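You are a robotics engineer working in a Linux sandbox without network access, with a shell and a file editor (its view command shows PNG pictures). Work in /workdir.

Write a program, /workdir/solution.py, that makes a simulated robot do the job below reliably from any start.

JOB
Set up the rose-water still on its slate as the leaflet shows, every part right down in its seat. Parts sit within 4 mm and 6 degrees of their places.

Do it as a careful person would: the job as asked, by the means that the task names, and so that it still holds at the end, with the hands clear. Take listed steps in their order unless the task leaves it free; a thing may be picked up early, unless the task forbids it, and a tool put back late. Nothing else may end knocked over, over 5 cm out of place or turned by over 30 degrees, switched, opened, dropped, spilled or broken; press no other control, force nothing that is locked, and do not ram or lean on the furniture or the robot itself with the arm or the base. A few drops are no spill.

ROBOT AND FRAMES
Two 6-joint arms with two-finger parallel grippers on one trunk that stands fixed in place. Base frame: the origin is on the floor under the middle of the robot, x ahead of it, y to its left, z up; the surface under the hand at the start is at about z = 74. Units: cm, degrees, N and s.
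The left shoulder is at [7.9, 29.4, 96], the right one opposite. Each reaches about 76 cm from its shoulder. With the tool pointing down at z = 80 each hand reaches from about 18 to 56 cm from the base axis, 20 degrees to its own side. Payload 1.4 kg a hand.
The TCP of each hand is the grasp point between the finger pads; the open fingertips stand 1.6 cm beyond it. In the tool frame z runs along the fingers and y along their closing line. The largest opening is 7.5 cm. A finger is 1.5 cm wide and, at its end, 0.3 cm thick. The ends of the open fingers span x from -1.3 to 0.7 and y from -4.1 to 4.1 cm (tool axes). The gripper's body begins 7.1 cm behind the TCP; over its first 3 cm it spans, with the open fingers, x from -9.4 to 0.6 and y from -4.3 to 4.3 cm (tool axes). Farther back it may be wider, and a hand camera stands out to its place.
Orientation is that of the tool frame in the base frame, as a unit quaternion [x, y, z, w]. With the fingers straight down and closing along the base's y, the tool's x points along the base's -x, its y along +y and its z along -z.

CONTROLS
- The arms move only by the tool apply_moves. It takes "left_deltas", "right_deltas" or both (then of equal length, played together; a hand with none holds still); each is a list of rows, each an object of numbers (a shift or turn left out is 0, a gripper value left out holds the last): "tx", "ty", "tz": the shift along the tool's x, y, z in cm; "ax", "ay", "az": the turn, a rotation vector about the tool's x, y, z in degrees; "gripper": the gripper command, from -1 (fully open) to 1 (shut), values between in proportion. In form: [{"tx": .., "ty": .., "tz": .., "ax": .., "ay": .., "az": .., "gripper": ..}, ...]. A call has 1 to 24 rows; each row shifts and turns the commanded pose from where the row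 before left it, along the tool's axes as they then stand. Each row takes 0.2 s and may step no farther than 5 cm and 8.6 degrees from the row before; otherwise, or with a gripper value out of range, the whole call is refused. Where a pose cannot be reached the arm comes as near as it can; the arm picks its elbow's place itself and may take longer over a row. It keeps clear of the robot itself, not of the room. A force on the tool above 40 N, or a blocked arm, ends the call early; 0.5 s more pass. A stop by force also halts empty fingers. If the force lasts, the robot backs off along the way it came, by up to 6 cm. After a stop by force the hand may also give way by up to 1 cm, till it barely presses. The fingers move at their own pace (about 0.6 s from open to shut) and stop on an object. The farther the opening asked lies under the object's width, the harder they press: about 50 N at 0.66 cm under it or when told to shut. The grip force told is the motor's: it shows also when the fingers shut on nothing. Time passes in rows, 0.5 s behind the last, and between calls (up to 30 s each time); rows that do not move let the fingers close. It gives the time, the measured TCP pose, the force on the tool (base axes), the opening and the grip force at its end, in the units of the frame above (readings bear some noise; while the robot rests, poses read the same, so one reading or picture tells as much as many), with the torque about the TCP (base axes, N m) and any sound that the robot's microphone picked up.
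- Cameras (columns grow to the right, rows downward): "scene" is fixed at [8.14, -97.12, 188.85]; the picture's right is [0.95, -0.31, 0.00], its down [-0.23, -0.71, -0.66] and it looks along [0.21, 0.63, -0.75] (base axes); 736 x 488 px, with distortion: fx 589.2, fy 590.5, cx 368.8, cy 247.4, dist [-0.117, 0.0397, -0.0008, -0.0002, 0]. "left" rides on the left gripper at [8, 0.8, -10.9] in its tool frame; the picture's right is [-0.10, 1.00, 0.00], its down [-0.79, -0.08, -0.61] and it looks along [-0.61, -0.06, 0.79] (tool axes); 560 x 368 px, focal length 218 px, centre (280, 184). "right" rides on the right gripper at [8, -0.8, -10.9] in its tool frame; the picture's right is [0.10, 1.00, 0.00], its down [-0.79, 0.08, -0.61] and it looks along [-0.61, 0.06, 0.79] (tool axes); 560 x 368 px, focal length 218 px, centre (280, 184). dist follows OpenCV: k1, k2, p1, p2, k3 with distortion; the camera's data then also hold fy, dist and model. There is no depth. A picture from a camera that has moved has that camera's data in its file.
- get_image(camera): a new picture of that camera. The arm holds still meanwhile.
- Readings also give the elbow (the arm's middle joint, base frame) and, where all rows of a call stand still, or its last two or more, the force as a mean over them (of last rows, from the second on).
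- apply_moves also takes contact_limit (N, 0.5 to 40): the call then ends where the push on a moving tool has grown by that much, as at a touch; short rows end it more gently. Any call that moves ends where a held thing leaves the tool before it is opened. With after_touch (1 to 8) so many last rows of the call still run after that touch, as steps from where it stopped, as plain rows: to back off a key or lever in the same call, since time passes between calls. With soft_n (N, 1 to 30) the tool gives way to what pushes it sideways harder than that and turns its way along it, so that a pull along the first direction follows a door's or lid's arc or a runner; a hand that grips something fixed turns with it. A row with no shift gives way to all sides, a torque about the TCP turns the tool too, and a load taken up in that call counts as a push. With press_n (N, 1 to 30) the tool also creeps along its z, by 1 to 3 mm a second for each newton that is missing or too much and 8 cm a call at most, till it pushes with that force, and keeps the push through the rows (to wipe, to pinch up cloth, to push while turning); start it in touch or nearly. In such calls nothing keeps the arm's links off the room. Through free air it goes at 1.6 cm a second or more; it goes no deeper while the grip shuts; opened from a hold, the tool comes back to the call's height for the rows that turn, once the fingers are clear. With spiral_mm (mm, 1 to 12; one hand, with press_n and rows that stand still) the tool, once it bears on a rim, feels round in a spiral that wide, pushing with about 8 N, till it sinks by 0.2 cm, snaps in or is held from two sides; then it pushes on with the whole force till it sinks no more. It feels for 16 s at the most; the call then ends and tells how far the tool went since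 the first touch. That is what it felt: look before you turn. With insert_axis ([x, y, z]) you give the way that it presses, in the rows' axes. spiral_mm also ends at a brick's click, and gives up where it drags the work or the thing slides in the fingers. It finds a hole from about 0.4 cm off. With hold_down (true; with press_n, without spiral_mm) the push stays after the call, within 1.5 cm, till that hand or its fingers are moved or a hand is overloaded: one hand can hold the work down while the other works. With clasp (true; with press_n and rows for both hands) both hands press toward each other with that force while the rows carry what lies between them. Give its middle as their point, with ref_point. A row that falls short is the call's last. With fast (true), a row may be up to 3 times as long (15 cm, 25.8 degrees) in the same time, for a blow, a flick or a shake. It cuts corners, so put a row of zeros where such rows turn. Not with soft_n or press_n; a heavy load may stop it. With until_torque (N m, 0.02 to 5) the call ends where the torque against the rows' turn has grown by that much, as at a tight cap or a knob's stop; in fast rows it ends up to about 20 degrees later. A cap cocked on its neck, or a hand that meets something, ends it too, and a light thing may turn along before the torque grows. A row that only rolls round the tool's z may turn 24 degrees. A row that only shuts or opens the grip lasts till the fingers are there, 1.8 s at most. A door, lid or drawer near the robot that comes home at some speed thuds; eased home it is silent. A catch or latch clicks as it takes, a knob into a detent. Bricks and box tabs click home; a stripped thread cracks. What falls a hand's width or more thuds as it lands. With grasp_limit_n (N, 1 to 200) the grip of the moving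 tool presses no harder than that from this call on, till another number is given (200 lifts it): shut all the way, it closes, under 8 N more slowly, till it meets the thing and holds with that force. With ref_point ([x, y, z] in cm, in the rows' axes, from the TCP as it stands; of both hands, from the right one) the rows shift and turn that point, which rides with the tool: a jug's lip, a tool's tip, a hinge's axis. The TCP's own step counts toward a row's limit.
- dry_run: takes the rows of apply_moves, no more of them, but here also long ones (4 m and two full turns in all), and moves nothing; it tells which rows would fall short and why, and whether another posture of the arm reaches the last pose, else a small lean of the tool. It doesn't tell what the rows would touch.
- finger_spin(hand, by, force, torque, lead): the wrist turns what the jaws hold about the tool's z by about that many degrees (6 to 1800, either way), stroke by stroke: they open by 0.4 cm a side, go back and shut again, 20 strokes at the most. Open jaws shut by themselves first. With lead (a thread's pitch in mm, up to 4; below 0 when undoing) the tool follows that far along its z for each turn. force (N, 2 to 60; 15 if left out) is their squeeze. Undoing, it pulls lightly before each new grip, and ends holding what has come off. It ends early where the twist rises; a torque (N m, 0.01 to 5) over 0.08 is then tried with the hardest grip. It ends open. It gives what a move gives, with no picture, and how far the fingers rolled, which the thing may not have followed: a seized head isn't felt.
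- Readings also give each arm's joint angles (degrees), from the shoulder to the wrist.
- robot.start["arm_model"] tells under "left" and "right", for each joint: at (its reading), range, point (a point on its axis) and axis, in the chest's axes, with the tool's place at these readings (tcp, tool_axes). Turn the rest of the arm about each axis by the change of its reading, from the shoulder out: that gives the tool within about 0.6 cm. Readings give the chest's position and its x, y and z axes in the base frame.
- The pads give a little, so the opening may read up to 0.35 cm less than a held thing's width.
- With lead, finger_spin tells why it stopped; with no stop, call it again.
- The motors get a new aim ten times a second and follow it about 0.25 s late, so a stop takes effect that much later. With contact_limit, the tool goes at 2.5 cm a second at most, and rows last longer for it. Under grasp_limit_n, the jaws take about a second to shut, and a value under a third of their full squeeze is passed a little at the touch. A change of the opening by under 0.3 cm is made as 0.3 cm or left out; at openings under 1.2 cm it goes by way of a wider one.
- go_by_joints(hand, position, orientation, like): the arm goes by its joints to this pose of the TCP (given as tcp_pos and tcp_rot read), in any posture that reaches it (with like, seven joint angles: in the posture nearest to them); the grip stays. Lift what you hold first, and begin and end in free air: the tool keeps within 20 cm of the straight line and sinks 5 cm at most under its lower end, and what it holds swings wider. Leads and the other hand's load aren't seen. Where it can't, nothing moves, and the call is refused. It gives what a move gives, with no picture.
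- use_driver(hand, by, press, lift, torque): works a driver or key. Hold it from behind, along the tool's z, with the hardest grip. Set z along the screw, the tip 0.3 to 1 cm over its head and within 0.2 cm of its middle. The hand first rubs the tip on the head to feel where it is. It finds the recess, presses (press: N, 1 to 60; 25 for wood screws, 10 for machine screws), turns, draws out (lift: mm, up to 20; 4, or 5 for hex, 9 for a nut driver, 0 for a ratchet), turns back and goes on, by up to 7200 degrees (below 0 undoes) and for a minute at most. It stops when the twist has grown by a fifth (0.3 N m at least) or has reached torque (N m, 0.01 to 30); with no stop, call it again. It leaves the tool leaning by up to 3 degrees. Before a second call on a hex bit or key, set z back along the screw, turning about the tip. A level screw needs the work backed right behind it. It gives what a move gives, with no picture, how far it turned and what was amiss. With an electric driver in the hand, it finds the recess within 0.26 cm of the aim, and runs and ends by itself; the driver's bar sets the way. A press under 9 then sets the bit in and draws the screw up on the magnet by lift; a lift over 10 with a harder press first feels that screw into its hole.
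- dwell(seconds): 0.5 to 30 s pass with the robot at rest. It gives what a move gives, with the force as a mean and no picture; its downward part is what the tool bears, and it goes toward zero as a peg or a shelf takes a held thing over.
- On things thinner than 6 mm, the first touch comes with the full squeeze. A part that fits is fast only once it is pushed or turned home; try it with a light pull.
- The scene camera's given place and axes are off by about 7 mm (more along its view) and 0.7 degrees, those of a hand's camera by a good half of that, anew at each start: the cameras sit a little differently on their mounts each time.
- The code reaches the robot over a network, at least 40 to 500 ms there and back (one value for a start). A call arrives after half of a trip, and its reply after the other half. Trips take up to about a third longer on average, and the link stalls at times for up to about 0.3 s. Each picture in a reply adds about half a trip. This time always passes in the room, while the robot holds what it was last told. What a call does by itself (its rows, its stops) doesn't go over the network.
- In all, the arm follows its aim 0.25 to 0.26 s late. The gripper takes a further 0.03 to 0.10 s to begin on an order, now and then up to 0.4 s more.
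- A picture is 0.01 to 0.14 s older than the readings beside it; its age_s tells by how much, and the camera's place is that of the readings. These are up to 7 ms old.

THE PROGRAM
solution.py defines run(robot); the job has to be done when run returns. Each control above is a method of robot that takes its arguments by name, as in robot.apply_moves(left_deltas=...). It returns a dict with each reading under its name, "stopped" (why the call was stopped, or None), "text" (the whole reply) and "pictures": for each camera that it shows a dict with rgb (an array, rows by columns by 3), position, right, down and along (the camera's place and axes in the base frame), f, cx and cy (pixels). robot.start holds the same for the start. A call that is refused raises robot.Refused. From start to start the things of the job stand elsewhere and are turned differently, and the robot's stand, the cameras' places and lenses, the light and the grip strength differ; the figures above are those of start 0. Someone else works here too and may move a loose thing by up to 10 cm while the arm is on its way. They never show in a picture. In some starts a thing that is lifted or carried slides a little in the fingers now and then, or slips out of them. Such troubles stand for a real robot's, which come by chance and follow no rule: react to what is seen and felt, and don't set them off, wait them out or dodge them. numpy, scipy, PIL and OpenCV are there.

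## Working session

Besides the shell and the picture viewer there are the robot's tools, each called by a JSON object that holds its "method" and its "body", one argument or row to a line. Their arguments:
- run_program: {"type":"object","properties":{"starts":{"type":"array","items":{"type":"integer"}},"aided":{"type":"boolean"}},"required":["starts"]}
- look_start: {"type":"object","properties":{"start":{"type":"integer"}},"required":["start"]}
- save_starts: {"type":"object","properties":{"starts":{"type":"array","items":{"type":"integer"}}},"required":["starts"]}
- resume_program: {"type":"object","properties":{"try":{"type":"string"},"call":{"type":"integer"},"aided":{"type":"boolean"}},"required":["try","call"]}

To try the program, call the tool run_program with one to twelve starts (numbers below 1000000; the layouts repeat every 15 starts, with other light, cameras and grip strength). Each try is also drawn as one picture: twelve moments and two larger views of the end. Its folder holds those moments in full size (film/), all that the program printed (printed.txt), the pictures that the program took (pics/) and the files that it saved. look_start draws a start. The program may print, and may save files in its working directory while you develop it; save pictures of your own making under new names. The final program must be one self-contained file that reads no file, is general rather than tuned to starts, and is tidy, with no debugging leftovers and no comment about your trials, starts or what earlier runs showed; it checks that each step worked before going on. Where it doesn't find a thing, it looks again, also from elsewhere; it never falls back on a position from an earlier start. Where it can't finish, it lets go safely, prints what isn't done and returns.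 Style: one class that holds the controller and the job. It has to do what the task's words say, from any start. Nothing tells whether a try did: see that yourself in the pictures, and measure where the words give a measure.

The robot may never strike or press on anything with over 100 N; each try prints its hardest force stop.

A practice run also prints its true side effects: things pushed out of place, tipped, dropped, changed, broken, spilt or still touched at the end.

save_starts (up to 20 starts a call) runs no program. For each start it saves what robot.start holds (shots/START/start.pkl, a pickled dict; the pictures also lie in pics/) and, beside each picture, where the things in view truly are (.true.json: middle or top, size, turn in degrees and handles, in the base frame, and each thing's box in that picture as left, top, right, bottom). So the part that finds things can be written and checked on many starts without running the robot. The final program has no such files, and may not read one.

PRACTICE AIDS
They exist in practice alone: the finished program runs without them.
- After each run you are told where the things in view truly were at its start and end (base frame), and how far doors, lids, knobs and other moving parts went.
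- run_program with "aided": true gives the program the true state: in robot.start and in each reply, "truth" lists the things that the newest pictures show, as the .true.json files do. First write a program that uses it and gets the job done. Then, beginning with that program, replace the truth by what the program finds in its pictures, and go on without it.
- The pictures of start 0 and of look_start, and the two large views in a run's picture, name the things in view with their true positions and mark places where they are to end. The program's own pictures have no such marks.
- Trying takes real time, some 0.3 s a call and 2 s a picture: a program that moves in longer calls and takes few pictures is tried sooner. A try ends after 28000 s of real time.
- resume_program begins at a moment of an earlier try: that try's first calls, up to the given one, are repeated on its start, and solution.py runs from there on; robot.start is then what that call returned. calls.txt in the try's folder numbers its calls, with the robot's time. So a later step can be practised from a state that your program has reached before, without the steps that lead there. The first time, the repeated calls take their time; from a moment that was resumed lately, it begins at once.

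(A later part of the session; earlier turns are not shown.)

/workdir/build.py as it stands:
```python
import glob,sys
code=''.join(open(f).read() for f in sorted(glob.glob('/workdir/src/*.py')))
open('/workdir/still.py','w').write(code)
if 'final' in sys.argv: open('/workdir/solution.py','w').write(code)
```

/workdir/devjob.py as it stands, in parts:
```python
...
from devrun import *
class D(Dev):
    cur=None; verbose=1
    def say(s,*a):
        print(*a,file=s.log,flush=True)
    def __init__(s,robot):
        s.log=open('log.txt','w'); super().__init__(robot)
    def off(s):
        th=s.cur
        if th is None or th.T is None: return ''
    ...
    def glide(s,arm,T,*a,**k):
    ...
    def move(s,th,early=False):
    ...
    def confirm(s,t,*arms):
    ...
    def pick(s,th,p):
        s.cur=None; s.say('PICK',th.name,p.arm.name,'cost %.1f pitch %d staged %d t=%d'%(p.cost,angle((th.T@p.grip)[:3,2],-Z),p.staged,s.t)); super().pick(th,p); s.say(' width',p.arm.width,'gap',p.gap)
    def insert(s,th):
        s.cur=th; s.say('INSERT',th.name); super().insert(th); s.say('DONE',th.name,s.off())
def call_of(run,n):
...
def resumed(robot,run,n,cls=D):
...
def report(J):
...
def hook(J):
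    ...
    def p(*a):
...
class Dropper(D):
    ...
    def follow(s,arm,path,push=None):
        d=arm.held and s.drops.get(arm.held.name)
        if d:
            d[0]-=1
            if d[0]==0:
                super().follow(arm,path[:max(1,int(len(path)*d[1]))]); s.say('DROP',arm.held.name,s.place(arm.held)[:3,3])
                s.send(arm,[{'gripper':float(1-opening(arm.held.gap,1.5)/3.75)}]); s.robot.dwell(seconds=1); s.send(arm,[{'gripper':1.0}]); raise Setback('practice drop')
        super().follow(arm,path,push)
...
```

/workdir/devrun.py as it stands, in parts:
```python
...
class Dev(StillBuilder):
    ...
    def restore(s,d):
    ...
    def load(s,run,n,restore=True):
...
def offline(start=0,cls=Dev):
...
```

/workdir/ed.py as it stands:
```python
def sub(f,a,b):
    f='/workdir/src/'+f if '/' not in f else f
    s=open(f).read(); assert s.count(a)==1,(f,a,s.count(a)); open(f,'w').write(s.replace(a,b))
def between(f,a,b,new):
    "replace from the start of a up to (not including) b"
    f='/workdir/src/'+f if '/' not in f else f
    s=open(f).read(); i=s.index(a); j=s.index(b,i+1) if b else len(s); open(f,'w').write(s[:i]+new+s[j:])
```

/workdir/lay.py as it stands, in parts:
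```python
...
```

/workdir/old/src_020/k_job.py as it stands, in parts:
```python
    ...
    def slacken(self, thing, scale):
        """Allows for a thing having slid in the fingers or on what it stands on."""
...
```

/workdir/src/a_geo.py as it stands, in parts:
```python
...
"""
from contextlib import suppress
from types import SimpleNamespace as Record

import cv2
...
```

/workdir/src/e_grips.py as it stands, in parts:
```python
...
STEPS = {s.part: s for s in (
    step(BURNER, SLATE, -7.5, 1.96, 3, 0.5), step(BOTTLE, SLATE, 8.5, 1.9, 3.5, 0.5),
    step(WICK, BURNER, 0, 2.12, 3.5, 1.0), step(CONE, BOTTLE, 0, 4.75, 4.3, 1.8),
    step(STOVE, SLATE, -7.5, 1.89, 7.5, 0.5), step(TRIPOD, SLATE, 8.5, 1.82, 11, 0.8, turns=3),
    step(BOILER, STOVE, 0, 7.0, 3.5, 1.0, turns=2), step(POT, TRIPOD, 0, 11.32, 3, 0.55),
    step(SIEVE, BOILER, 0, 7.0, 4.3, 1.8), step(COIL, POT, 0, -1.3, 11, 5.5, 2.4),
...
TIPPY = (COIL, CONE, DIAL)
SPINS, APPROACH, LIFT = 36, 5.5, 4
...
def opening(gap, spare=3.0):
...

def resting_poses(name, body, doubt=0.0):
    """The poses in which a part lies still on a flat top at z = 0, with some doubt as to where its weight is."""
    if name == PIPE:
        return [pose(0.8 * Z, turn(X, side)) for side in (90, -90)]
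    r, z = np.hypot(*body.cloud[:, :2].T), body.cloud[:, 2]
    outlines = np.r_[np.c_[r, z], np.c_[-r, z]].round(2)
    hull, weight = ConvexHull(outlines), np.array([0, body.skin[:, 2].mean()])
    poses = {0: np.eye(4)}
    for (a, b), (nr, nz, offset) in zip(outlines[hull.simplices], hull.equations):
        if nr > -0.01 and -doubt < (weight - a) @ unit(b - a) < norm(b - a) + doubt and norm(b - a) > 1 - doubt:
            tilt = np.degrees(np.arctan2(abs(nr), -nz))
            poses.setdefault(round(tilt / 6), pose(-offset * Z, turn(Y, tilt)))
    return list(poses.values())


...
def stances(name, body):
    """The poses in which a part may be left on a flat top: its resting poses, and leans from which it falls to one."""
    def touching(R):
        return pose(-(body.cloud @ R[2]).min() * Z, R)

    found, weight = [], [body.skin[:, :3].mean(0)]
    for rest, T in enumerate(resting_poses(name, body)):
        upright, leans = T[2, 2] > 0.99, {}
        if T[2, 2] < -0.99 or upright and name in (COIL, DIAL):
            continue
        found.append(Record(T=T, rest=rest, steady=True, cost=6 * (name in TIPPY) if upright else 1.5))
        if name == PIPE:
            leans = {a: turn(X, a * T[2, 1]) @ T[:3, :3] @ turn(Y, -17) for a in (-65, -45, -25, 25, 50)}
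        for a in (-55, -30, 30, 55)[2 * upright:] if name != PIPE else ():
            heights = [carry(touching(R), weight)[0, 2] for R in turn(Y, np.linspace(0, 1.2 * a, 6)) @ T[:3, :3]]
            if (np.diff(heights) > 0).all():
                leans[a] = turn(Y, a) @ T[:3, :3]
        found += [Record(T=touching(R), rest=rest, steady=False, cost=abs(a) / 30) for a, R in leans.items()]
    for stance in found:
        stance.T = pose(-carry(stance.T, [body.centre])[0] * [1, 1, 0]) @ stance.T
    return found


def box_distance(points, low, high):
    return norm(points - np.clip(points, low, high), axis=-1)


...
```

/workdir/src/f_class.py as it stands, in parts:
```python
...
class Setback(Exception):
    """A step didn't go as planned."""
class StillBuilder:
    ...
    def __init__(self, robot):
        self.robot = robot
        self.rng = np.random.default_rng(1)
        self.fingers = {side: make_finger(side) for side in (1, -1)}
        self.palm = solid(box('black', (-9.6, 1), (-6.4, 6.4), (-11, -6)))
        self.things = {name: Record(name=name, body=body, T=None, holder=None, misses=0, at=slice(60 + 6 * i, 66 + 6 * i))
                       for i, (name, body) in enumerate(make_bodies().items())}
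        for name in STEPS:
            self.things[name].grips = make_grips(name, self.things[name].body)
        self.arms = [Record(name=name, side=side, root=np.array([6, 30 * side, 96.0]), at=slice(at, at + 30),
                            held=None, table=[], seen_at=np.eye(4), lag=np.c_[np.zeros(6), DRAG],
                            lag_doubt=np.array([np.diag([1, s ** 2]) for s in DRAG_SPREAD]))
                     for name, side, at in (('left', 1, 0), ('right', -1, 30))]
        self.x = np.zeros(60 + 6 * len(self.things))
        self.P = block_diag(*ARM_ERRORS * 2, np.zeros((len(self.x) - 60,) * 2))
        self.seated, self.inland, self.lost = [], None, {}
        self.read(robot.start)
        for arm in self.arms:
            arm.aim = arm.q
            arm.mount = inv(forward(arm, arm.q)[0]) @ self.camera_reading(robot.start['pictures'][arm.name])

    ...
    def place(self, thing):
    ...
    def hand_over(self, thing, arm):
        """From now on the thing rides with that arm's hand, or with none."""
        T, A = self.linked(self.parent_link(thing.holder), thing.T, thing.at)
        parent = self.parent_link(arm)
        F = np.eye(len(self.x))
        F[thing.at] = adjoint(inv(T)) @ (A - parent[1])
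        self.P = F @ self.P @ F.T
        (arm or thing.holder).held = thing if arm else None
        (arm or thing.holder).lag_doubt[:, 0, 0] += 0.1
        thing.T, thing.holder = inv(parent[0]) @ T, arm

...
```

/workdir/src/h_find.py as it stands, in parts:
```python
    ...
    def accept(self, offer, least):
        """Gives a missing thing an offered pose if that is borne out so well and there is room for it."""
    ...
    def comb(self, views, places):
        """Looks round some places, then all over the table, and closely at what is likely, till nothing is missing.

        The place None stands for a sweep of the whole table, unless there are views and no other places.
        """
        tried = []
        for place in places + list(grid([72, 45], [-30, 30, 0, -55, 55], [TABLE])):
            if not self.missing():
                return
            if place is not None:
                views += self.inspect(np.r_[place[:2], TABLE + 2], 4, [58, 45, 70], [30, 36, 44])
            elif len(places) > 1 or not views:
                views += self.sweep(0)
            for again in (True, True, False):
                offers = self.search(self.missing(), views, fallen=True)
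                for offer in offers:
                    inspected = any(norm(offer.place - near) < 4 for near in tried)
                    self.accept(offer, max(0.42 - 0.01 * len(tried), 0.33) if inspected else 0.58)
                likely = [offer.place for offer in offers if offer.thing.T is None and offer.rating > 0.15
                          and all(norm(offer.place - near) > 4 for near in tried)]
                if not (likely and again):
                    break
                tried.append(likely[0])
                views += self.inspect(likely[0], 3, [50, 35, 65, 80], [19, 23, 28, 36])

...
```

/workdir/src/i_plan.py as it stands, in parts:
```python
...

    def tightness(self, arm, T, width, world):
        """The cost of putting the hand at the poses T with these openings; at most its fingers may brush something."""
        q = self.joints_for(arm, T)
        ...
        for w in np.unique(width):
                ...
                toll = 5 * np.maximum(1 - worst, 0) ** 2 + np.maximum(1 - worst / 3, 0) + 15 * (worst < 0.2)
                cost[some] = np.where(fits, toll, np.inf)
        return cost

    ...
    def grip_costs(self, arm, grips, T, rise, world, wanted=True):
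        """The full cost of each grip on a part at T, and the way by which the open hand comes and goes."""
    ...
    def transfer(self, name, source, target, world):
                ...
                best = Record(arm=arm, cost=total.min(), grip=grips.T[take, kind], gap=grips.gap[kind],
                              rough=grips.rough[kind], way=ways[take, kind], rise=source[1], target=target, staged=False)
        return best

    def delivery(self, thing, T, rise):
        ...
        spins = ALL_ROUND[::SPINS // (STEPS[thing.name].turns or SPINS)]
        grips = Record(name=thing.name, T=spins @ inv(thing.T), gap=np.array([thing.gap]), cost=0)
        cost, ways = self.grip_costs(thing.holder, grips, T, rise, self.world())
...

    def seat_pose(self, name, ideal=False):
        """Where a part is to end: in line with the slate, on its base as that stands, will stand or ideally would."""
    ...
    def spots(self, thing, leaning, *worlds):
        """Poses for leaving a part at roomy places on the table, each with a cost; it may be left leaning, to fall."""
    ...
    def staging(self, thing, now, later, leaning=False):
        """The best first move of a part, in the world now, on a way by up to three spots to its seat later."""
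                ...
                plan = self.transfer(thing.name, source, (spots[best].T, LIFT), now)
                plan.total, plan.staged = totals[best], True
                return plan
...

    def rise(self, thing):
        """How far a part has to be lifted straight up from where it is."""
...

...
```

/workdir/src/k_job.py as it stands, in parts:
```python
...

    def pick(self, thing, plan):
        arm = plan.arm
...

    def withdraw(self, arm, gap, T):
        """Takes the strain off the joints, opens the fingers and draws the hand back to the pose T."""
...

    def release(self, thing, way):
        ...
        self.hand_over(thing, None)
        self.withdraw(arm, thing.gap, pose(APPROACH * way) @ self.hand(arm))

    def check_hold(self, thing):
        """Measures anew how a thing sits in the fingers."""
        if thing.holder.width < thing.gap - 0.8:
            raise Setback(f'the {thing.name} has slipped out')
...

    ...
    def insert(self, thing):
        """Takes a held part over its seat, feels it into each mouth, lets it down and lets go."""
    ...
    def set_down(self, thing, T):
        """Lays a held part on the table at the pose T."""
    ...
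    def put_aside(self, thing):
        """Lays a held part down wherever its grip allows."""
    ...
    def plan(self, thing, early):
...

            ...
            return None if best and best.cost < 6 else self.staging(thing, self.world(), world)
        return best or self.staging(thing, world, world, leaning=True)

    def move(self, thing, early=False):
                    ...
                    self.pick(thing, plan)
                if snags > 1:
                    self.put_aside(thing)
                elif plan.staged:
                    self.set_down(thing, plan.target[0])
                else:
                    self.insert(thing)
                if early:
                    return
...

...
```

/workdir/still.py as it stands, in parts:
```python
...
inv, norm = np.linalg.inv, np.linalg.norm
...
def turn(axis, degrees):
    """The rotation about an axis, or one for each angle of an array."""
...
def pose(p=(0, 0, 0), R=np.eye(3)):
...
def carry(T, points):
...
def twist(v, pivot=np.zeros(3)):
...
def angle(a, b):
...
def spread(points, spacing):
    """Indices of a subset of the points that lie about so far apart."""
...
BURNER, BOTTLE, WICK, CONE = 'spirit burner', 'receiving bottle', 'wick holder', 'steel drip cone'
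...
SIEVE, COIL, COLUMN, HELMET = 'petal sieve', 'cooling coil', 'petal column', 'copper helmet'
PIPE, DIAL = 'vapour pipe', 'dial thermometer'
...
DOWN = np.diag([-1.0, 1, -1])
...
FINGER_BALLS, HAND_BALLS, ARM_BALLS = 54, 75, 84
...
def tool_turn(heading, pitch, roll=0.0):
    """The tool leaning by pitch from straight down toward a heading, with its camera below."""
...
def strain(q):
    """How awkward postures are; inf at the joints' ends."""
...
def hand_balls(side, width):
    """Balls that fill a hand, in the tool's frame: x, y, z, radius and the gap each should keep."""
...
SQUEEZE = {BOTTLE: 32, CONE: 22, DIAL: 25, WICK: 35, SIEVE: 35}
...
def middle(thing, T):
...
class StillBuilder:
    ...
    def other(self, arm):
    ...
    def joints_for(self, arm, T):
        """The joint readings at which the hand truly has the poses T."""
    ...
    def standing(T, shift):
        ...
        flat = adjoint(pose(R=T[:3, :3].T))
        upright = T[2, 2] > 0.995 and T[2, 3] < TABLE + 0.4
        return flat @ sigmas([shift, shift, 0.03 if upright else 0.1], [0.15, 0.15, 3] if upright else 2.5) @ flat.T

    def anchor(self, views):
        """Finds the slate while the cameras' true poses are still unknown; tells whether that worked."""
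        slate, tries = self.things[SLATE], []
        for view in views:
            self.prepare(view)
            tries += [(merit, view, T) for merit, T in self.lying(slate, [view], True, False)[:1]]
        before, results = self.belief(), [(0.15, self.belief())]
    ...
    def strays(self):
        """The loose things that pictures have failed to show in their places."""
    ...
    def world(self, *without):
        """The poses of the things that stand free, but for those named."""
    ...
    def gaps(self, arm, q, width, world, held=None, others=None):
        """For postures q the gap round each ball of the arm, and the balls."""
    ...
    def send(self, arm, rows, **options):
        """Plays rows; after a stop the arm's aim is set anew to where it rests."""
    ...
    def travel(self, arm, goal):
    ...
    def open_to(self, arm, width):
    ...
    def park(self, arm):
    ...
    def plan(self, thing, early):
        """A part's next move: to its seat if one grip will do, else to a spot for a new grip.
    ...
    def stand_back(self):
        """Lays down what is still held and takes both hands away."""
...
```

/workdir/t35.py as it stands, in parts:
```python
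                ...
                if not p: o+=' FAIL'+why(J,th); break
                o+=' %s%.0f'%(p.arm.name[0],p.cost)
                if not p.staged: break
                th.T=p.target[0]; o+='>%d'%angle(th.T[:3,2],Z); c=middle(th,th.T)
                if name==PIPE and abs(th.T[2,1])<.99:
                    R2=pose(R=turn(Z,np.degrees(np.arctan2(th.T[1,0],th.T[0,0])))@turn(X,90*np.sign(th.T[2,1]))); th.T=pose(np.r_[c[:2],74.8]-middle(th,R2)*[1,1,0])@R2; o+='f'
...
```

```bash
cd /workdir && python3 - <<'E'
from ed import *
sub('h_find.py',"""                    inspected = any(norm(offer.place - near) < 4 for near in tried)
                    self.accept(offer, max(0.42 - 0.01 * len(tried), 0.33) if inspected else 0.58)
""","""                    inspected = any(norm(offer.place - near) < 4 for near in tried)
                    self.accept(offer, 0.58 if not inspected else 0.44 if offer.rank < 0.5 else 0.37)
""")
E
python3 build.py; cat > t39.py <<'E'
"free search for a pinch on the L8 cone"
from lay import *
J=offline(8); J.restore(pickle.load(open('/tmp/l8.pkl','rb')))
th=J.things[CONE]; arm=J.arms[1]; rng=np.random.default_rng(0)
if len(sys.argv)>1: J.x[:60]=0; [setattr(t,'T',pose([-.7,-.3,0])@t.T) for t in J.things.values() if t.T is not None]
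W=J.world(CONE); pts=carry(th.T,th.body.cloud); c=middle(th,th.T)
N=400000
pitch,head,roll=rng.uniform(40,75,N),rng.uniform(-40,30,N),rng.uniform(-90,90,N)
R=turn(Z,head)@turn(Y,-pitch)@DOWN@turn(Z,roll); p=c+rng.uniform(-1,1,(N,3))*[3,3,2.5]+[0,0,1]
T=pose(p,R); q=J.joints_for(arm,T); ok=np.isfinite(strain(q)); T,q,pitch,head,roll=T[ok],q[ok],pitch[ok],head[ok],roll[ok]; print(len(T))
out=[]
for i in range(len(T)):
    L=carry(inv(T[i]),pts); x,y,z=L.T
    m=(z<1.5)&(x<.65)&(x>np.interp(-z,[-1.58,-1,1.3,6],[0,-.67,-2.9,-7]))
    if m.sum()<5: continue
    a,b=L[m][y[m].argmin()],L[m][y[m].argmax()]; gap=b[1]-a[1]
    if abs(a[1]+b[1])>.3 or gap<.8: continue
    skewn=angle(b-a,Y)
    if skewn>22: continue
    out.append((i,gap,skewn,a,b))
print(len(out))
res=[]
for i,gap,sk,a,b in out:
    g,balls=J.gaps(arm,q[i:i+1],gap+1.2,W)
    res.append((g.min(),i,gap,sk,g.argmin(),a,b))
for g,i,gap,sk,k,a,b in sorted(res,key=lambda r:-r[0])[:25]:
    print('%.2f ball %d gap %.1f skew %d pitch %d head %d roll %d q3 %.0f'%(g,k,gap,sk,pitch[i],head[i],roll[i],q[i,2]),'axis-angle %d'%angle(T[i,:3,1],th.T[:3,2]),a.round(1),b.round(1),'| part',*[(lambda u:np.r_[np.hypot(*u[:2]),u[2]].round(1))(carry(inv(th.T)@T[i],[e])[0]) for e in (a,b)])
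E
python3 t39.py; python3 t39.py true
```

```text
129252
3454
0.79 ball 23 gap 1.9 skew 7 pitch 61 head -10 roll 1 q3 40 axis-angle 122 [ 0.6 -1.1  1.2] [0.4 0.8 1.3] | part [2.  3.8] [2. 3.]
0.75 ball 28 gap 1.3 skew 20 pitch 62 head -12 roll -19 q3 31 axis-angle 139 [ 0.6 -0.6  0.8] [0.5 0.7 1.3] | part [2.  3.8] [2. 3.]
0.71 ball 28 gap 1.0 skew 5 pitch 61 head -13 roll -27 q3 32 axis-angle 144 [ 0.5 -0.4  1.3] [0.6 0.6 1.4] | part [2.  3.8] [2. 3.]
0.44 ball 72 gap 2.4 skew 3 pitch 63 head -20 roll 4 q3 40 axis-angle 112 [ 0.6 -1.3  1.3] [0.6 1.  1.4] | part [1.9 3.8] [2. 3.]
0.41 ball 29 gap 2.7 skew 5 pitch 60 head -17 roll 12 q3 30 axis-angle 107 [ 0.6 -1.5  1. ] [0.6 1.2 1.3] | part [1.9 3.8] [2.  3.1]
0.39 ball 72 gap 2.4 skew 3 pitch 63 head -20 roll 4 q3 40 axis-angle 111 [ 0.6 -1.2  1.3] [0.6 1.2 1.4] | part [1.9 3.8] [2. 3.]
0.38 ball 23 gap 2.0 skew 2 pitch 63 head -29 roll 13 q3 35 axis-angle 96 [ 0.6 -0.9  1.5] [0.5 1.1 1.5] | part [1.9 3.8] [2.  3.7]
0.31 ball 72 gap 2.5 skew 19 pitch 63 head -12 roll -3 q3 38 axis-angle 126 [ 0.6 -1.1  0.7] [0.1 1.3 1.4] | part [1.9 3.8] [2. 3.]
0.28 ball 28 gap 1.4 skew 20 pitch 61 head -11 roll -33 q3 29 axis-angle 149 [ 0.5 -0.6  0.8] [0.6 0.8 1.4] | part [2.  3.8] [1.7 2.8]
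0.26 ball 28 gap 1.4 skew 18 pitch 65 head -17 roll -29 q3 36 axis-angle 141 [ 0.6 -0.7  1. ] [0.3 0.7 1.4] | part [1.9 3.8] [2. 3.]
0.17 ball 72 gap 2.5 skew 12 pitch 63 head -14 roll -4 q3 41 axis-angle 125 [ 0.6 -1.4  1. ] [0.2 1.2 1.4] | part [2.  3.8] [1.7 2.8]
0.15 ball 74 gap 1.9 skew 17 pitch 64 head 7 roll 25 q3 30 axis-angle 114 [ 0.6 -0.8  0.9] [0.6 1.1 1.5] | part [2.  3.8] [2.  3.1]
0.12 ball 72 gap 1.7 skew 11 pitch 65 head 7 roll 18 q3 38 axis-angle 121 [ 0.6 -0.9  1. ] [0.6 0.7 1.4] | part [1.9 3.8] [2. 3.]
0.12 ball 17 gap 0.9 skew 7 pitch 61 head -31 roll 25 q3 39 axis-angle 84 [ 0.5 -0.6  1.4] [0.6 0.4 1.3] | part [2.  3.1] [2.  3.1]
0.09 ball 34 gap 1.3 skew 20 pitch 67 head -17 roll -34 q3 33 axis-angle 142 [ 0.6 -0.6  0.8] [0.6 0.7 1.3] | part [2.  3.8] [2. 3.]
0.05 ball 29 gap 3.0 skew 11 pitch 61 head -7 roll 17 q3 33 axis-angle 111 [ 0.6 -1.5  0.7] [0.5 1.5 1.3] | part [1.9 3.8] [2. 3.]
0.05 ball 22 gap 2.3 skew 16 pitch 58 head -9 roll -6 q3 33 axis-angle 131 [ 0.5 -1.3  1.3] [-0.1  1.1  1.4] | part [2.  3.8] [1.7 2.7]
0.05 ball 29 gap 2.5 skew 9 pitch 58 head -8 roll 29 q3 22 axis-angle 98 [ 0.6 -1.2  0.9] [0.5 1.3 1.3] | part [2.  3.8] [2.  3.7]
0.03 ball 72 gap 2.0 skew 19 pitch 65 head 2 roll 21 q3 33 axis-angle 115 [ 0.6 -1.1  0.2] [0.6 0.9 1. ] | part [1.9 3.8] [2.  3.1]
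-0.01 ball 72 gap 1.6 skew 13 pitch 66 head -2 roll -15 q3 50 axis-angle 143 [ 0.6 -0.8  1. ] [0.5 0.8 1.3] | part [1.9 3.8] [1.7 2.7]
-0.01 ball 28 gap 1.5 skew 21 pitch 65 head -2 roll -25 q3 45 axis-angle 151 [ 0.4 -0.6  0.6] [0.4 0.8 1.2] | part [2.  3.8] [1.7 2.8]
-0.02 ball 34 gap 1.0 skew 17 pitch 61 head -5 roll -49 q3 33 axis-angle 159 [ 0.6 -0.6  1.1] [0.4 0.3 1.4] | part [2.  3.8] [2. 3.]
-0.03 ball 28 gap 1.4 skew 9 pitch 66 head -13 roll -38 q3 43 axis-angle 148 [ 0.6 -0.6  0.9] [0.6 0.8 1.1] | part [2.  3.8] [1.7 2.7]
-0.03 ball 29 gap 2.6 skew 12 pitch 64 head 2 roll 19 q3 40 axis-angle 116 [ 0.6 -1.4  0.9] [0.4 1.2 1.5] | part [1.9 3.8] [2. 3.]
-0.06 ball 22 gap 1.1 skew 10 pitch 61 head -10 roll -41 q3 43 axis-angle 154 [ 0.4 -0.5  1.5] [0.6 0.5 1.4] | part [2.  3.8] [1.7 2.8]
189422
5503
1.03 ball 22 gap 1.6 skew 21 pitch 55 head 2 roll 1 q3 26 axis-angle 133 [ 0.6 -0.9  0.8] [0.4 0.7 1.3] | part [1.9 3.8] [2. 3.]
0.79 ball 23 gap 1.9 skew 7 pitch 61 head -10 roll 1 q3 50 axis-angle 122 [ 0.6 -1.1  1.2] [0.4 0.8 1.3] | part [2.  3.8] [2. 3.]
0.77 ball 28 gap 1.9 skew 20 pitch 57 head -8 roll -10 q3 36 axis-angle 135 [ 0.6 -1.   0.7] [0.5 0.9 1.4] | part [2.  3.8] [1.7 2.7]
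0.75 ball 28 gap 1.3 skew 20 pitch 62 head -12 roll -19 q3 45 axis-angle 139 [ 0.6 -0.6  0.8] [0.5 0.7 1.3] | part [2.  3.8] [2. 3.]
0.71 ball 28 gap 1.0 skew 5 pitch 61 head -13 roll -27 q3 46 axis-angle 144 [ 0.5 -0.4  1.3] [0.6 0.6 1.4] | part [2.  3.8] [2. 3.]
0.61 ball 22 gap 1.2 skew 9 pitch 56 head -13 roll -18 q3 39 axis-angle 138 [ 0.5 -0.7  1.5] [0.3 0.5 1.4] | part [2.  3.8] [2. 3.]
0.59 ball 29 gap 2.2 skew 19 pitch 58 head 4 roll 13 q3 36 axis-angle 123 [ 0.6 -1.2  0.7] [0.3 1.  1.4] | part [2.  3.8] [2. 3.]
0.51 ball 29 gap 3.1 skew 14 pitch 58 head -20 roll 4 q3 31 axis-angle 112 [ 0.6 -1.7  0.6] [0.5 1.4 1.4] | part [2.  3.8] [2. 3.]
0.47 ball 23 gap 1.9 skew 8 pitch 63 head -34 roll 7 q3 40 axis-angle 97 [ 0.4 -1.1  1.5] [0.6 0.8 1.3] | part [2.  3.7] [2.  3.1]
0.45 ball 28 gap 1.4 skew 5 pitch 59 head -22 roll -33 q3 28 axis-angle 141 [ 0.6 -0.7  1. ] [0.6 0.7 1.2] | part [1.9 3.8] [1.7 2.8]
0.44 ball 72 gap 2.4 skew 3 pitch 63 head -20 roll 4 q3 51 axis-angle 112 [ 0.6 -1.3  1.3] [0.6 1.  1.4] | part [1.9 3.8] [2. 3.]
0.42 ball 29 gap 2.7 skew 5 pitch 60 head -17 roll 12 q3 45 axis-angle 107 [ 0.6 -1.5  1. ] [0.6 1.2 1.3] | part [1.9 3.8] [2.  3.1]
0.39 ball 29 gap 3.3 skew 14 pitch 58 head -18 roll 2 q3 31 axis-angle 115 [ 0.6 -1.8  0.6] [0.2 1.5 1.3] | part [2.  3.8] [2. 3.]
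0.39 ball 72 gap 2.4 skew 3 pitch 63 head -20 roll 4 q3 51 axis-angle 111 [ 0.6 -1.2  1.3] [0.6 1.2 1.4] | part [1.9 3.8] [2. 3.]
0.38 ball 23 gap 2.0 skew 2 pitch 63 head -29 roll 13 q3 48 axis-angle 96 [ 0.6 -0.9  1.5] [0.5 1.1 1.5] | part [1.9 3.8] [2.  3.7]
0.31 ball 72 gap 2.5 skew 19 pitch 63 head -12 roll -3 q3 49 axis-angle 126 [ 0.6 -1.1  0.7] [0.1 1.3 1.4] | part [1.9 3.8] [2. 3.]
0.31 ball 72 gap 0.8 skew 14 pitch 57 head 11 roll -38 q3 39 axis-angle 173 [ 0.6 -0.4  1.1] [0.5 0.4 1.3] | part [2.  3.8] [2. 3.]
0.29 ball 23 gap 1.2 skew 17 pitch 54 head -37 roll 38 q3 29 axis-angle 66 [ 0.3 -0.7  1.4] [0.6 0.5 1.2] | part [2.  3.7] [2.  3.8]
0.28 ball 28 gap 1.4 skew 20 pitch 61 head -11 roll -33 q3 44 axis-angle 149 [ 0.5 -0.6  0.8] [0.6 0.8 1.4] | part [2.  3.8] [1.7 2.8]
0.26 ball 28 gap 1.8 skew 6 pitch 62 head -24 roll -26 q3 39 axis-angle 133 [ 0.5 -0.9  1.3] [0.4 0.9 1.5] | part [2.  3.8] [1.7 2.8]
0.26 ball 28 gap 1.2 skew 12 pitch 54 head -13 roll -51 q3 30 axis-angle 160 [ 0.6 -0.7  1.3] [0.4 0.5 1.5] | part [2.  3.8] [1.7 2.8]
0.26 ball 28 gap 1.4 skew 18 pitch 65 head -17 roll -29 q3 48 axis-angle 141 [ 0.6 -0.7  1. ] [0.3 0.7 1.4] | part [1.9 3.8] [2. 3.]
0.26 ball 28 gap 2.7 skew 21 pitch 57 head -10 roll -7 q3 37 axis-angle 130 [ 0.6 -1.3  0.6] [-0.   1.5  1.5] | part [2.  3.8] [1.7 2.8]
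0.22 ball 22 gap 2.1 skew 19 pitch 53 head -9 roll -12 q3 28 axis-angle 136 [ 0.6 -1.   1.3] [-0.1  1.1  1.5] | part [2.  3.8] [1.8 2.8]
0.22 ball 72 gap 1.0 skew 19 pitch 64 head 16 roll 7 q3 39 axis-angle 136 [ 0.6 -0.4  1. ] [0.6 0.7 1.4] | part [2.  3.8] [2.  3.1]
```

```bash
cd /workdir && cp -r src old/src_ctx8 && python3 - <<'E'
from ed import *
sub('e_grips.py','''def resting_poses(name, body, doubt=0.0):''','''def touching(body, R):
    return pose(-(body.cloud @ R[2]).min() * Z, R)


def resting_poses(name, body, doubt=0.0):''')
sub('e_grips.py',"return [pose(0.8 * Z, turn(X, side)) for side in (90, -90)]","return [touching(body, turn(X, 94.6 * side) @ turn(Z, -1.5 * side)) for side in (1, -1)]")
between('e_grips.py','    def touching(R):','    found, weight','')
between('e_grips.py','        upright, leans =','    for stance in found:','''        upright = T[2, 2] > 0.99
        if T[2, 2] < -0.99 or upright and name in (COIL, DIAL):
            continue
        found.append(Record(T=T, rest=rest, steady=True, cost=6 * (name in TIPPY) if upright else 1.5))
        for a in (-55, -30, 30, 55)[2 * upright:] if name != PIPE else ():
            leans = [touching(body, R) for R in turn(Y, np.linspace(0, 1.2 * a, 7)) @ T[:3, :3]]
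            if (np.diff([carry(lean, weight)[0, 2] for lean in leans]) > 0).all():
                found.append(Record(T=leans[5], rest=rest, steady=False, cost=abs(a) / 30))
''')
sub('e_grips.py','''def box_distance(''','''def pad_contacts(points):
    """How closing pads would meet points given in tool frames: the gap, its middle, and how unsafe that hold is."""
    x, y, z = np.moveaxis(points, -1, 0)
    depth = np.where(abs(y) < 3.5, np.min([1.55 - z, 0.62 - x, 1.6 + x - z], axis=0), -1)
    reach = np.array([[np.where(depth > least, side * y, -9) for side in (1, -1)] for least in (0, 0.35)])
    gap, inner = reach.max(-1).sum(1)
    a, b = points[np.arange(len(points)), reach[0].argmax(-1)]
    return gap, (a + b)[:, 1] / 2, 16 * np.minimum(gap - inner, 3) + (angle(a - b, Y) / 12) ** 2 + 50 * (inner < 0.5)


def box_distance(''')
sub('i_plan.py','''    def tightness(self, arm, T, width, world):
        """The cost of putting the hand at the poses T with these openings; at most its fingers may brush something."""''',
'''    def tightness(self, arm, T, width, world, clash=np.inf):
        """The cost of the hand at the poses T with these openings; more than its fingers brushing a thing is a clash."""''')
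sub('i_plan.py',"cost[some] = np.where(fits, toll, np.inf)","cost[some] = toll + np.where(fits, 0, clash)")
sub('i_plan.py','''    def rise(self, thing):''','''    def relay(self, thing, world):
        """The best way for one hand to pick a part up and pass it in the air to the other, which can seat it."""
        ends = (thing.T, self.rise(thing)), (self.seat_pose(thing.name), STEPS[thing.name].clear)
        grips, turns = thing.grips, Rotation.from_quat(self.rng.normal(size=(4000, 4))).as_matrix()
        places = pose(self.rng.uniform([33, -10, 92], [44, 10, 104], (len(turns), 3)), turns) @ pose(-thing.body.centre)
        plans = []
        for giver in self.arms:
            sides = []
            for arm, end in zip((giver, self.other(giver)), ends):
                cost, ways = self.grip_costs(arm, grips, *end, world)
                some = np.unravel_index(np.argsort(cost + 6 * self.rng.random(cost.shape), axis=None)[:50], cost.shape)
                hand = hand_balls(arm.side, 4)[FINGER_BALLS % 4::4]
                sides.append(Record(arm=arm, grip=grips.T[some], gap=grips.gap[some[1]], way=ways[some], size=hand[:, 3],
                                    cost=cost[some] + 2 * strain(self.joints_for(arm, places[:, None] @ grips.T[some])),
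                                    hand=carry(grips.T[some], hand[:, :3])))
            a, b = sides
            apart = (norm(a.hand[:, None, :, None] - b.hand[:, None], axis=-1) - a.size[:, None] - b.size).min((2, 3))
            total = a.cost[..., None] + b.cost[:, None] + np.where(apart > 6, 20 / apart, np.inf)
            least = total.min((1, 2))
            for n in np.argsort(least)[:min(np.isfinite(least).sum(), 60)]:
                i, j = np.unravel_index(total[n].argmin(), apart.shape)
                take, seat = (Record(arm=s.arm, grip=s.grip[k], gap=s.gap[k], way=s.way[k], rough=False, rise=0,
                                     cost=least[n], target=places[n]) for s, k in ((a, i), (b, j)))
                if self.can_meet(take, seat, {name: T for name, T in world.items() if name != thing.name}):
                    take.rise, take.then, seat.way = ends[0][1], seat, -(places[n] @ seat.grip)[:3, 2]
                    plans.append(take)
                    break
        return min(plans, key=lambda plan: plan.cost, default=None)

    def can_meet(self, one, other, world):
        """Whether each of two hands has room to come to its grip, and to go, while the other is at its own."""
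        for stays, moves in ((one, other), (other, one)):
            others = self.balls(stays.arm, self.joints_for(stays.arm, stays.target @ stays.grip), opening(stays.gap))
            q = self.joints_for(moves.arm, moves.target @ moves.grip @ pose(-np.linspace(0, APPROACH + 1, 4)[:, None] * Z))
            if np.isinf(strain(q).sum()) or self.gaps(moves.arm, q, opening(moves.gap), world, others=others)[0].min() < 1.5:
                return False
        return True

    def pinch(self, thing):
        """A makeshift grip on a part as it lies, bred from random hand poses; good only for laying it elsewhere."""
        cloud, world, plans = carry(thing.T, thing.body.cloud[spread(thing.body.cloud, 0.2)]), self.world(), []
        for arm in self.arms:
            heading = np.degrees(np.arctan2(*(cloud[0] - arm.root)[1::-1]))
            R = tool_turn(*self.rng.uniform([heading - 50, 0, -90], [heading + 50, 75, 90], (6000, 3)).T)
            T = pose(self.rng.choice(cloud, len(R)), R) @ pose(-Z)
            T = T[np.isfinite(strain(self.joints_for(arm, T)))][:300]
            cost, gap = np.full((2, len(T)), np.inf)
            for size in np.linspace(1, 0.1, 70 * bool(len(T))):
                trial = T @ twist(size * self.rng.normal(size=(len(T), 6)) * np.repeat([0.5, 0.1], 3))
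                span, centre, risk = pad_contacts(carry(inv(trial), cloud))
                trial = trial @ pose(centre[:, None] * Y * (span[:, None] > 0))
                risk += strain(self.joints_for(arm, trial)) + self.tightness(arm, trial, opening(span.clip(0).round()), world, 9)
                better = risk < cost
                T[better], gap[better], cost[better] = trial[better], span[better], risk[better]
                order = np.argsort(cost)[np.arange(len(T)) % (len(T) - len(T) // 20)]
                T, gap, cost = T[order], gap[order], cost[order]
            if (cost < 40).any():
                grips = Record(name=thing.name, T=inv(thing.T) @ T[None, cost < 40], gap=gap[cost < 40], cost=cost[cost < 40])
                cost, ways = (values[0] for values in self.grip_costs(arm, grips, thing.T, self.rise(thing), world))
                plans += [Record(arm=arm, cost=cost[i], grip=grips.T[0, i], gap=grips.gap[i], way=ways[i], rough=True,
                                 rise=self.rise(thing), target=None, then=None) for i in np.flatnonzero(np.isfinite(cost))]
        return min(plans, key=lambda plan: plan.cost, default=None)

    def rise(self, thing):''')
E
python3 build.py; cat > t40.py <<'E'
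"pinch planner on the L8 cone"
from lay import *
J=offline(8); J.restore(pickle.load(open('/tmp/l8.pkl','rb')))
th=J.things[CONE]
for T in resting_poses(PIPE,J.things[PIPE].body): print([carry(T,[[x,-s*r,z]])[0,2].round(2) for s in (1,-1) for x,r,z in ((-8,.95,6.4),(8,.95,1.4),(-8,.65,10.1))])
for k in range(6):
    if k==3: J.x[:60]=0; [setattr(t,'T',pose([-.7,-.3,0])@t.T) for t in J.things.values() if t.T is not None]
    t=time.time(); p=J.pinch(th)
    if not p: print('none',time.time()-t); continue
    H=th.T@p.grip; q=J.joints_for(p.arm,H); g,b=J.gaps(p.arm,q[None],opening(p.gap),J.world())
    L=carry(inv(p.grip),th.body.cloud)[None]
    print('%.0fs cost %.1f gap %.1f'%(time.time()-t,p.cost,p.gap),pad_contacts(L),'pitch %d'%angle(H[:3,2],-Z),q.round(),'room %.2f ball %d'%(g.min(),g.argmin()),p.way,H[:3,3])
E
python3 t40.py
```

```text
[np.float64(0.03), np.float64(0.01), np.float64(0.03), np.float64(1.92), np.float64(1.91), np.float64(1.33)]
[np.float64(1.92), np.float64(1.91), np.float64(1.33), np.float64(0.03), np.float64(0.01), np.float64(0.03)]
2s cost 6.7 gap 2.5 (array([2.49]), array([-0.]), array([4.73])) pitch 59 [-9. 83. 33.  7. 90. -0.] room 0.33 ball 22 [-0.49  0.08  0.87] [ 75.85 -40.13  77.77]
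3s cost 6.6 gap 2.5 (array([2.5]), array([0.]), array([4.67])) pitch 58 [-9. 83. 32.  8. 91.  0.] room 0.34 ball 22 [-0.49  0.08  0.87] [ 75.85 -40.11  77.77]
3s cost 6.6 gap 1.9 (array([1.99]), array([-0.05]), array([9.43])) pitch 60 [-11.  81.  38.   4.  83.  -1.] room 0.44 ball 22 [-0.87  0.04  0.5 ] [ 75.59 -40.34  78.1 ]
2s cost 6.9 gap 3.0 (array([2.98]), array([-0.]), array([2.56])) pitch 56 [ -6.  81.  35.   7. 100.   3.] room 0.26 ball 23 [-0.45  0.15  0.88] [ 75.38 -40.25  77.52]
3s cost 5.2 gap 2.5 (array([2.48]), array([0.]), array([4.66])) pitch 56 [-9. 79. 39.  5. 87. -0.] room 0.38 ball 22 [-0.83  0.09  0.55] [ 75.23 -40.48  77.8 ]
3s cost 5.1 gap 2.8 (array([2.82]), array([0.]), array([4.31])) pitch 58 [-7. 79. 40.  3. 98.  3.] room 0.38 ball 23 [-0.82  0.24  0.53] [ 75.42 -40.22  77.73]
```

```bash
cd /workdir && python3 - <<'E'
from ed import *
sub('a_geo.py',"from contextlib import suppress\n","from contextlib import suppress\nfrom functools import partial\n")
sub('i_plan.py',"rise=source[1], target=target, staged=False)","rise=source[1], finish=self.insert)")
sub('i_plan.py',"plan.total, plan.staged = totals[best], True","plan.total, plan.finish = totals[best], partial(self.set_down, T=spots[best].T)")
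sub('i_plan.py',"""                    take.rise, take.then, seat.way = ends[0][1], seat, -(places[n] @ seat.grip)[:3, 2]
""","""                    take.rise, take.finish = ends[0][1], partial(self.pass_on, plan=seat)
                    seat.way = -(seat.target @ seat.grip)[:3, 2]
""")
sub('i_plan.py',"rough=False, rise=0,\n","rough=False,\n")
sub('i_plan.py',"target=None, then=None)","finish=self.put_aside)")
between('k_job.py','    def pick(self, thing, plan):','    def withdraw(','''    def take(self, thing, plan):
        """Brings the open hand up to a part under its own camera and closes it."""
        arm = plan.arm
        self.open_to(arm, opening(plan.gap))
        self.travel(arm, self.joints_for(arm, pose(APPROACH * plan.way) @ self.place(thing) @ plan.grip))
        self.slacken(thing, 1)
        start = self.hand(arm)
        try:
            for far in (2, 0, 0, 0):
                self.confirm(thing, arm)
                for stray in self.strays():
                    raise Setback(f'the {stray.name} isn\\'t where it was')
                goal = self.place(thing) @ plan.grip
                if norm((self.hand(arm) - goal)[:3, 3]) < 0.25:
                    break
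                self.glide(arm, pose(far * plan.way) @ goal, 0.6)
            self.send(arm, [{'gripper': 1.0}], grasp_limit_n=SQUEEZE.get(thing.name, 45))
            if abs(arm.width + 0.1 - plan.gap) > 0.5 + 0.9 * plan.rough:
                thing.misses = 2
                raise Setback(f'the fingers missed the {thing.name}')
        except Setback:
            self.withdraw(arm, plan.gap, start)
            raise
        arm.gap = min(plan.gap, arm.width + 0.4)

    def pick(self, thing, plan):
        self.park(self.other(plan.arm))
        self.take(thing, plan)
        self.hand_over(thing, plan.arm)
        self.glide(plan.arm, pose(plan.rise * Z) @ self.hand(plan.arm), 0.8)
        self.check_hold(thing)

    def pass_on(self, thing, plan):
        """Has the other hand take a held part over in the air and seat it."""
        giver = thing.holder
        if giver is not plan.arm:
            self.travel(giver, self.joints_for(giver, plan.target @ inv(thing.T)))
            self.check_hold(thing)
            self.take(thing, plan)
            self.hand_over(thing, plan.arm)
            self.withdraw(giver, giver.gap, self.hand(giver) @ pose(-APPROACH * Z))
            self.check_hold(thing)
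            self.park(giver)
        self.insert(thing)

''')
sub('k_job.py',"self.withdraw(arm, thing.gap, pose(APPROACH * way)","self.withdraw(arm, arm.gap, pose(APPROACH * way)")
sub('k_job.py',"thing.holder.width < thing.gap - 0.8","thing.holder.width < thing.holder.gap - 0.8")
sub('i_plan.py',"gap=np.array([thing.gap])","gap=np.array([thing.holder.gap])")
sub('f_class.py',"""        (arm or thing.holder).held = thing if arm else None
        (arm or thing.holder).lag_doubt[:, 0, 0] += 0.1
""","""        for hand in filter(None, (thing.holder, arm)):
            hand.held = thing if hand is arm else None
            hand.lag_doubt[:, 0, 0] += 0.1
""")
sub('f_class.py',"held=None, table=[]","held=None, gap=0, table=[]")
sub('k_job.py',"""        return best or self.staging(thing, world, world, leaning=True)
""","""        if name == PIPE or not best:
            best = self.relay(thing, world) or best
        return best or self.staging(thing, world, world, leaning=True) or self.pinch(thing)
""")
sub('k_job.py',"""                if snags > 1:
                    self.put_aside(thing)
                elif plan.staged:
                    self.set_down(thing, plan.target[0])
                else:
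                    self.insert(thing)
""","""                (plan.finish if snags < 2 else self.put_aside)(thing)
""")
sub('/workdir/devjob.py',"'cost %.1f pitch %d staged %d t=%d'%(p.cost,angle((th.T@p.grip)[:3,2],-Z),p.staged,s.t)","'cost %.1f pitch %d %s t=%d'%(p.cost,angle((th.T@p.grip)[:3,2],-Z),kind(p),s.t)")
sub('/workdir/devjob.py',"class D(Dev):","def kind(p): return getattr(p.finish,'func',p.finish).__name__\nclass D(Dev):")
sub('/workdir/devjob.py',"opening(arm.held.gap,1.5)","opening(arm.gap,1.5)")
sub('/workdir/devjob.py',"    def insert(s,th):","    def pass_on(s,th,p):\n        s.say('PASS',th.name,p.arm.name,middle(th,p.target),'gap',p.gap); super().pass_on(th,p)\n    def insert(s,th):")
sub('/workdir/t35.py',"""                o+=' %s%.0f'%(p.arm.name[0],p.cost)
                if not p.staged: break
                th.T=p.target[0];""","""                o+=' %s%.0f'%(p.arm.name[0],p.cost); kd=getattr(p.finish,'func',p.finish).__name__
                if kd!='set_down': o+=' '+kd; break
                th.T=p.finish.keywords['T'];""")
sub('/workdir/t35.py',"if name==PIPE and abs(th.T[2,1])<.99:","if 0:")
E
grep -n "staged\|\.target" t19.py t36.py src/*.py | head; python3 build.py; python3 t35.py 1 10 pipe
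```

```text
src/i_plan.py:233:                    seat.way = -(seat.target @ seat.grip)[:3, 2]
src/i_plan.py:241:            others = self.balls(stays.arm, self.joints_for(stays.arm, stays.target @ stays.grip), opening(stays.gap))
src/i_plan.py:242:            q = self.joints_for(moves.arm, moves.target @ moves.grip @ pose(-np.linspace(0, APPROACH + 1, 4)[:, None] * Z))
src/k_job.py:40:            self.travel(giver, self.joints_for(giver, plan.target @ inv(thing.T)))
src/k_job.py:178:        staged = self.staging(thing, world, world)
src/k_job.py:179:        best = staged if not direct or staged and staged.total < direct.cost else direct
pipe 95 [ 44 -17]h-53 c1.4 r14 pass_on 7s | [60  6]h49 c1.4 l8 pass_on 8s | [36 15]h33 c0.9 r6 pass_on 8s | [42  9]h69 c3.1 l6 pass_on 7s | [41 -9]h-18 c0.8 r10 pass_on 8s | [44 23]h120 c0.7 l7 pass_on 8s | [33 -2]h-34 c4.4 r6 pass_on 7s | [66 16]h-150 c0.7 l7 pass_on 7s | [42  5]h145 c0.5 r5 pass_on 8s | [ 43 -19]h-51 c1.8 r14 pass_on 7s
pipe 95 [ 32 -10]h-5 c2.9 r4 insert 0s | [ 69 -14]h23 c3.3 r10 pass_on 9s | [33 -8]h-169 c2.5 r6 pass_on 8s | [42  9]h-110 c2.7 r5 pass_on 9s | [ 38 -21]h-17 c1.2 r4 insert 0s | [65 29]h78 c1.9 l1 put_aside 10s | [ 34 -13]h-168 c1.4 r5 pass_on 8s | [ 75 -23]h8 c0.6 r37 pass_on 8s | [39 -2]h172 c0.5 r6 pass_on 9s | [ 65 -18]h6 c0.8 r27 pass_on 8s
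```

```bash
cd /workdir && cat >> devjob.py <<'E'
def carry_on(robot,run,n):
    J=hook(resumed(robot,run,n))
    try:
        for name in STEPS:
            if name not in J.seated: J.move(J.things[name])
    finally: J.stand_back(); report(J)
E
cat > solution.py <<'E'
import sys; sys.path.insert(0,'/workdir')
from devjob import *
def run(robot): carry_on(robot,'023_start33',256)
E
python3 -c "
from devjob import *
print(call_of('023_start33',256))"
```

```text
670
```

{"method": "resume_program", "body": {
  "try": "023_start33",
  "call": 670,
  "aided": true
}}

```text
start 33: the program crashed; ended at 1590 s after 33 calls; force stops 0; side effects: still pipe was dropped, not set down; still column was dropped, not set down; still tripod was dropped, not set down; picture: runs/025_start33/film.png
truly, at the start (base frame, cm): spirit burner middle [38.4, 30.8, 75.6], turned -94.0 degrees; wick holder middle [63.3, -12.7, 77.9], turned -89.0 degrees; black stove ring middle [65.4, 35.2, 78.0], turned -88.0 degrees; copper boiler middle [47.7, 62.5, 78.4], turned 159.0 degrees; petal sieve middle [45.1, 40.2, 75.4], turned 127.0 degrees; petal column middle [60.3, 47.9, 76.9], turned 118.0 degrees; copper helmet middle [33.6, 39.9, 77.4], turned -87.0 degrees; receiving bottle middle [36.9, -8.6, 77.3], turned 36.0 degrees; steel drip cone middle [71.1, -21.8, 75.9], turned -108.0 degrees; black tripod middle [50.8, -35.8, 79.9], turned -42.0 degrees; cooler pot middle [49.1, -13.4, 77.8], turned -167.0 degrees; cooling coil middle [67.2, -46.8, 78.3], turned -88.0 degrees; vapour pipe middle [36.8, 12.9, 79.7], turned -102.0 degrees; dial thermometer middle [37.0, -19.4, 75.5], turned -143.0 degrees; stepped rest middle [36.8, 12.9, 77.4], turned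 -102.0 degrees; slate base middle [54.8, 10.0, 75.3], turned -90.0 degrees
truly, at the end (base frame, cm): spirit burner middle [54.8, 17.5, 77.4], turned -95.0 degrees; black stove ring middle [54.8, 17.6, 79.8], turned -84.0 degrees; copper boiler middle [54.8, 17.5, 87.2], turned 92.0 degrees; petal column middle [54.8, 17.5, 93.7], turned 111.0 degrees; copper helmet middle [54.9, 17.5, 99.2], turned -149.0 degrees; receiving bottle middle [54.8, 1.5, 79.1], turned 55.0 degrees; steel drip cone middle [54.9, 1.6, 82.5], turned -78.0 degrees; black tripod middle [54.8, 1.6, 81.7], turned -90.0 degrees; cooler pot middle [54.7, 1.6, 90.8], turned -144.0 degrees; cooling coil middle [54.7, 1.5, 91.7], turned 146.0 degrees; vapour pipe middle [43.1, -38.0, 74.9], turned -177.0 degrees; dial thermometer middle [37.0, -19.4, 75.5], turned -143.0 degrees; stepped rest middle [36.4, 13.1, 77.4], turned -103.0 degrees
CHECK ['pipe [-11.7 -47.5 -23.3] tilt 95', 'ther [-17.8 -36.9 -31. ] tilt 0'] looks 266
Traceback (most recent call last):
  File "solution.py", line 3, in run
    def run(robot): carry_on(robot,'023_start33',256)
                    ~~~~~~~~^^^^^^^^^^^^^^^^^^^^^^^^^
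  File "/workdir/devjob.py", line 113, in carry_on
    if name not in J.seated: J.move(J.things[name])
                             ~~~~~~^^^^^^^^^^^^^^^^
  File "/workdir/devjob.py", line 30, in move
    try: super().move(th,early)
         ~~~~~~~~~~~~^^^^^^^^^^
  File "/workdir/still.py", line 2080, in move
    (plan.finish if snags < 2 else self.put_aside)(thing)
    ~~~~~~~~~~~~~~~~~~~~~~~~~~~~~~~~~~~~~~~~~~~~~~^^^^^^^
TypeError: D.pass_on() got an unexpected keyword argument 'plan'
```

```bash
cd /workdir && python3 - <<'E'
from ed import *
sub('/workdir/devjob.py',"    def pass_on(s,th,p):\n        s.say(","    def pass_on(s,th,plan):\n        p=plan; s.say(")
E
```

```text
(no output)
```

{"method": "resume_program", "body": {
  "try": "023_start33",
  "call": 670,
  "aided": true
}}

```text
start 33: the program ran to its end; ended at 1678 s after 91 calls; force stops 0; side effects: still pipe was dropped, not set down; still column was dropped, not set down; still tripod was dropped, not set down; picture: runs/026_start33/film.png
truly, at the start (base frame, cm): spirit burner middle [38.4, 30.8, 75.6], turned -94.0 degrees; wick holder middle [63.3, -12.7, 77.9], turned -89.0 degrees; black stove ring middle [65.4, 35.2, 78.0], turned -88.0 degrees; copper boiler middle [47.7, 62.5, 78.4], turned 159.0 degrees; petal sieve middle [45.1, 40.2, 75.4], turned 127.0 degrees; petal column middle [60.3, 47.9, 76.9], turned 118.0 degrees; copper helmet middle [33.6, 39.9, 77.4], turned -87.0 degrees; receiving bottle middle [36.9, -8.6, 77.3], turned 36.0 degrees; steel drip cone middle [71.1, -21.8, 75.9], turned -108.0 degrees; black tripod middle [50.8, -35.8, 79.9], turned -42.0 degrees; cooler pot middle [49.1, -13.4, 77.8], turned -167.0 degrees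; cooling coil middle [67.2, -46.8, 78.3], turned -88.0 degrees; vapour pipe middle [36.8, 12.9, 79.7], turned -102.0 degrees; dial thermometer middle [37.0, -19.4, 75.5], turned -143.0 degrees; stepped rest middle [36.8, 12.9, 77.4], turned -102.0 degrees; slate base middle [54.8, 10.0, 75.3], turned -90.0 degrees
truly, at the end (base frame, cm): copper boiler middle [54.8, 17.5, 87.2], turned 92.0 degrees; petal column middle [54.8, 17.5, 93.7], turned 111.0 degrees; copper helmet middle [54.8, 17.4, 99.2], turned -149.0 degrees; receiving bottle middle [54.8, 1.5, 79.1], turned 55.0 degrees; black tripod middle [54.8, 1.6, 81.7], turned -90.0 degrees; cooler pot middle [54.7, 1.6, 90.8], turned -144.0 degrees; cooling coil middle [54.7, 1.5, 91.7], turned 146.0 degrees; vapour pipe middle [54.7, 9.4, 101.5], turned -90.0 degrees; dial thermometer middle [54.7, 17.4, 106.6], turned -93.0 degrees; stepped rest middle [36.4, 13.1, 77.4], turned -103.0 degrees
CHECK ['hold unseen', 'siev unseen'] looks 290
```

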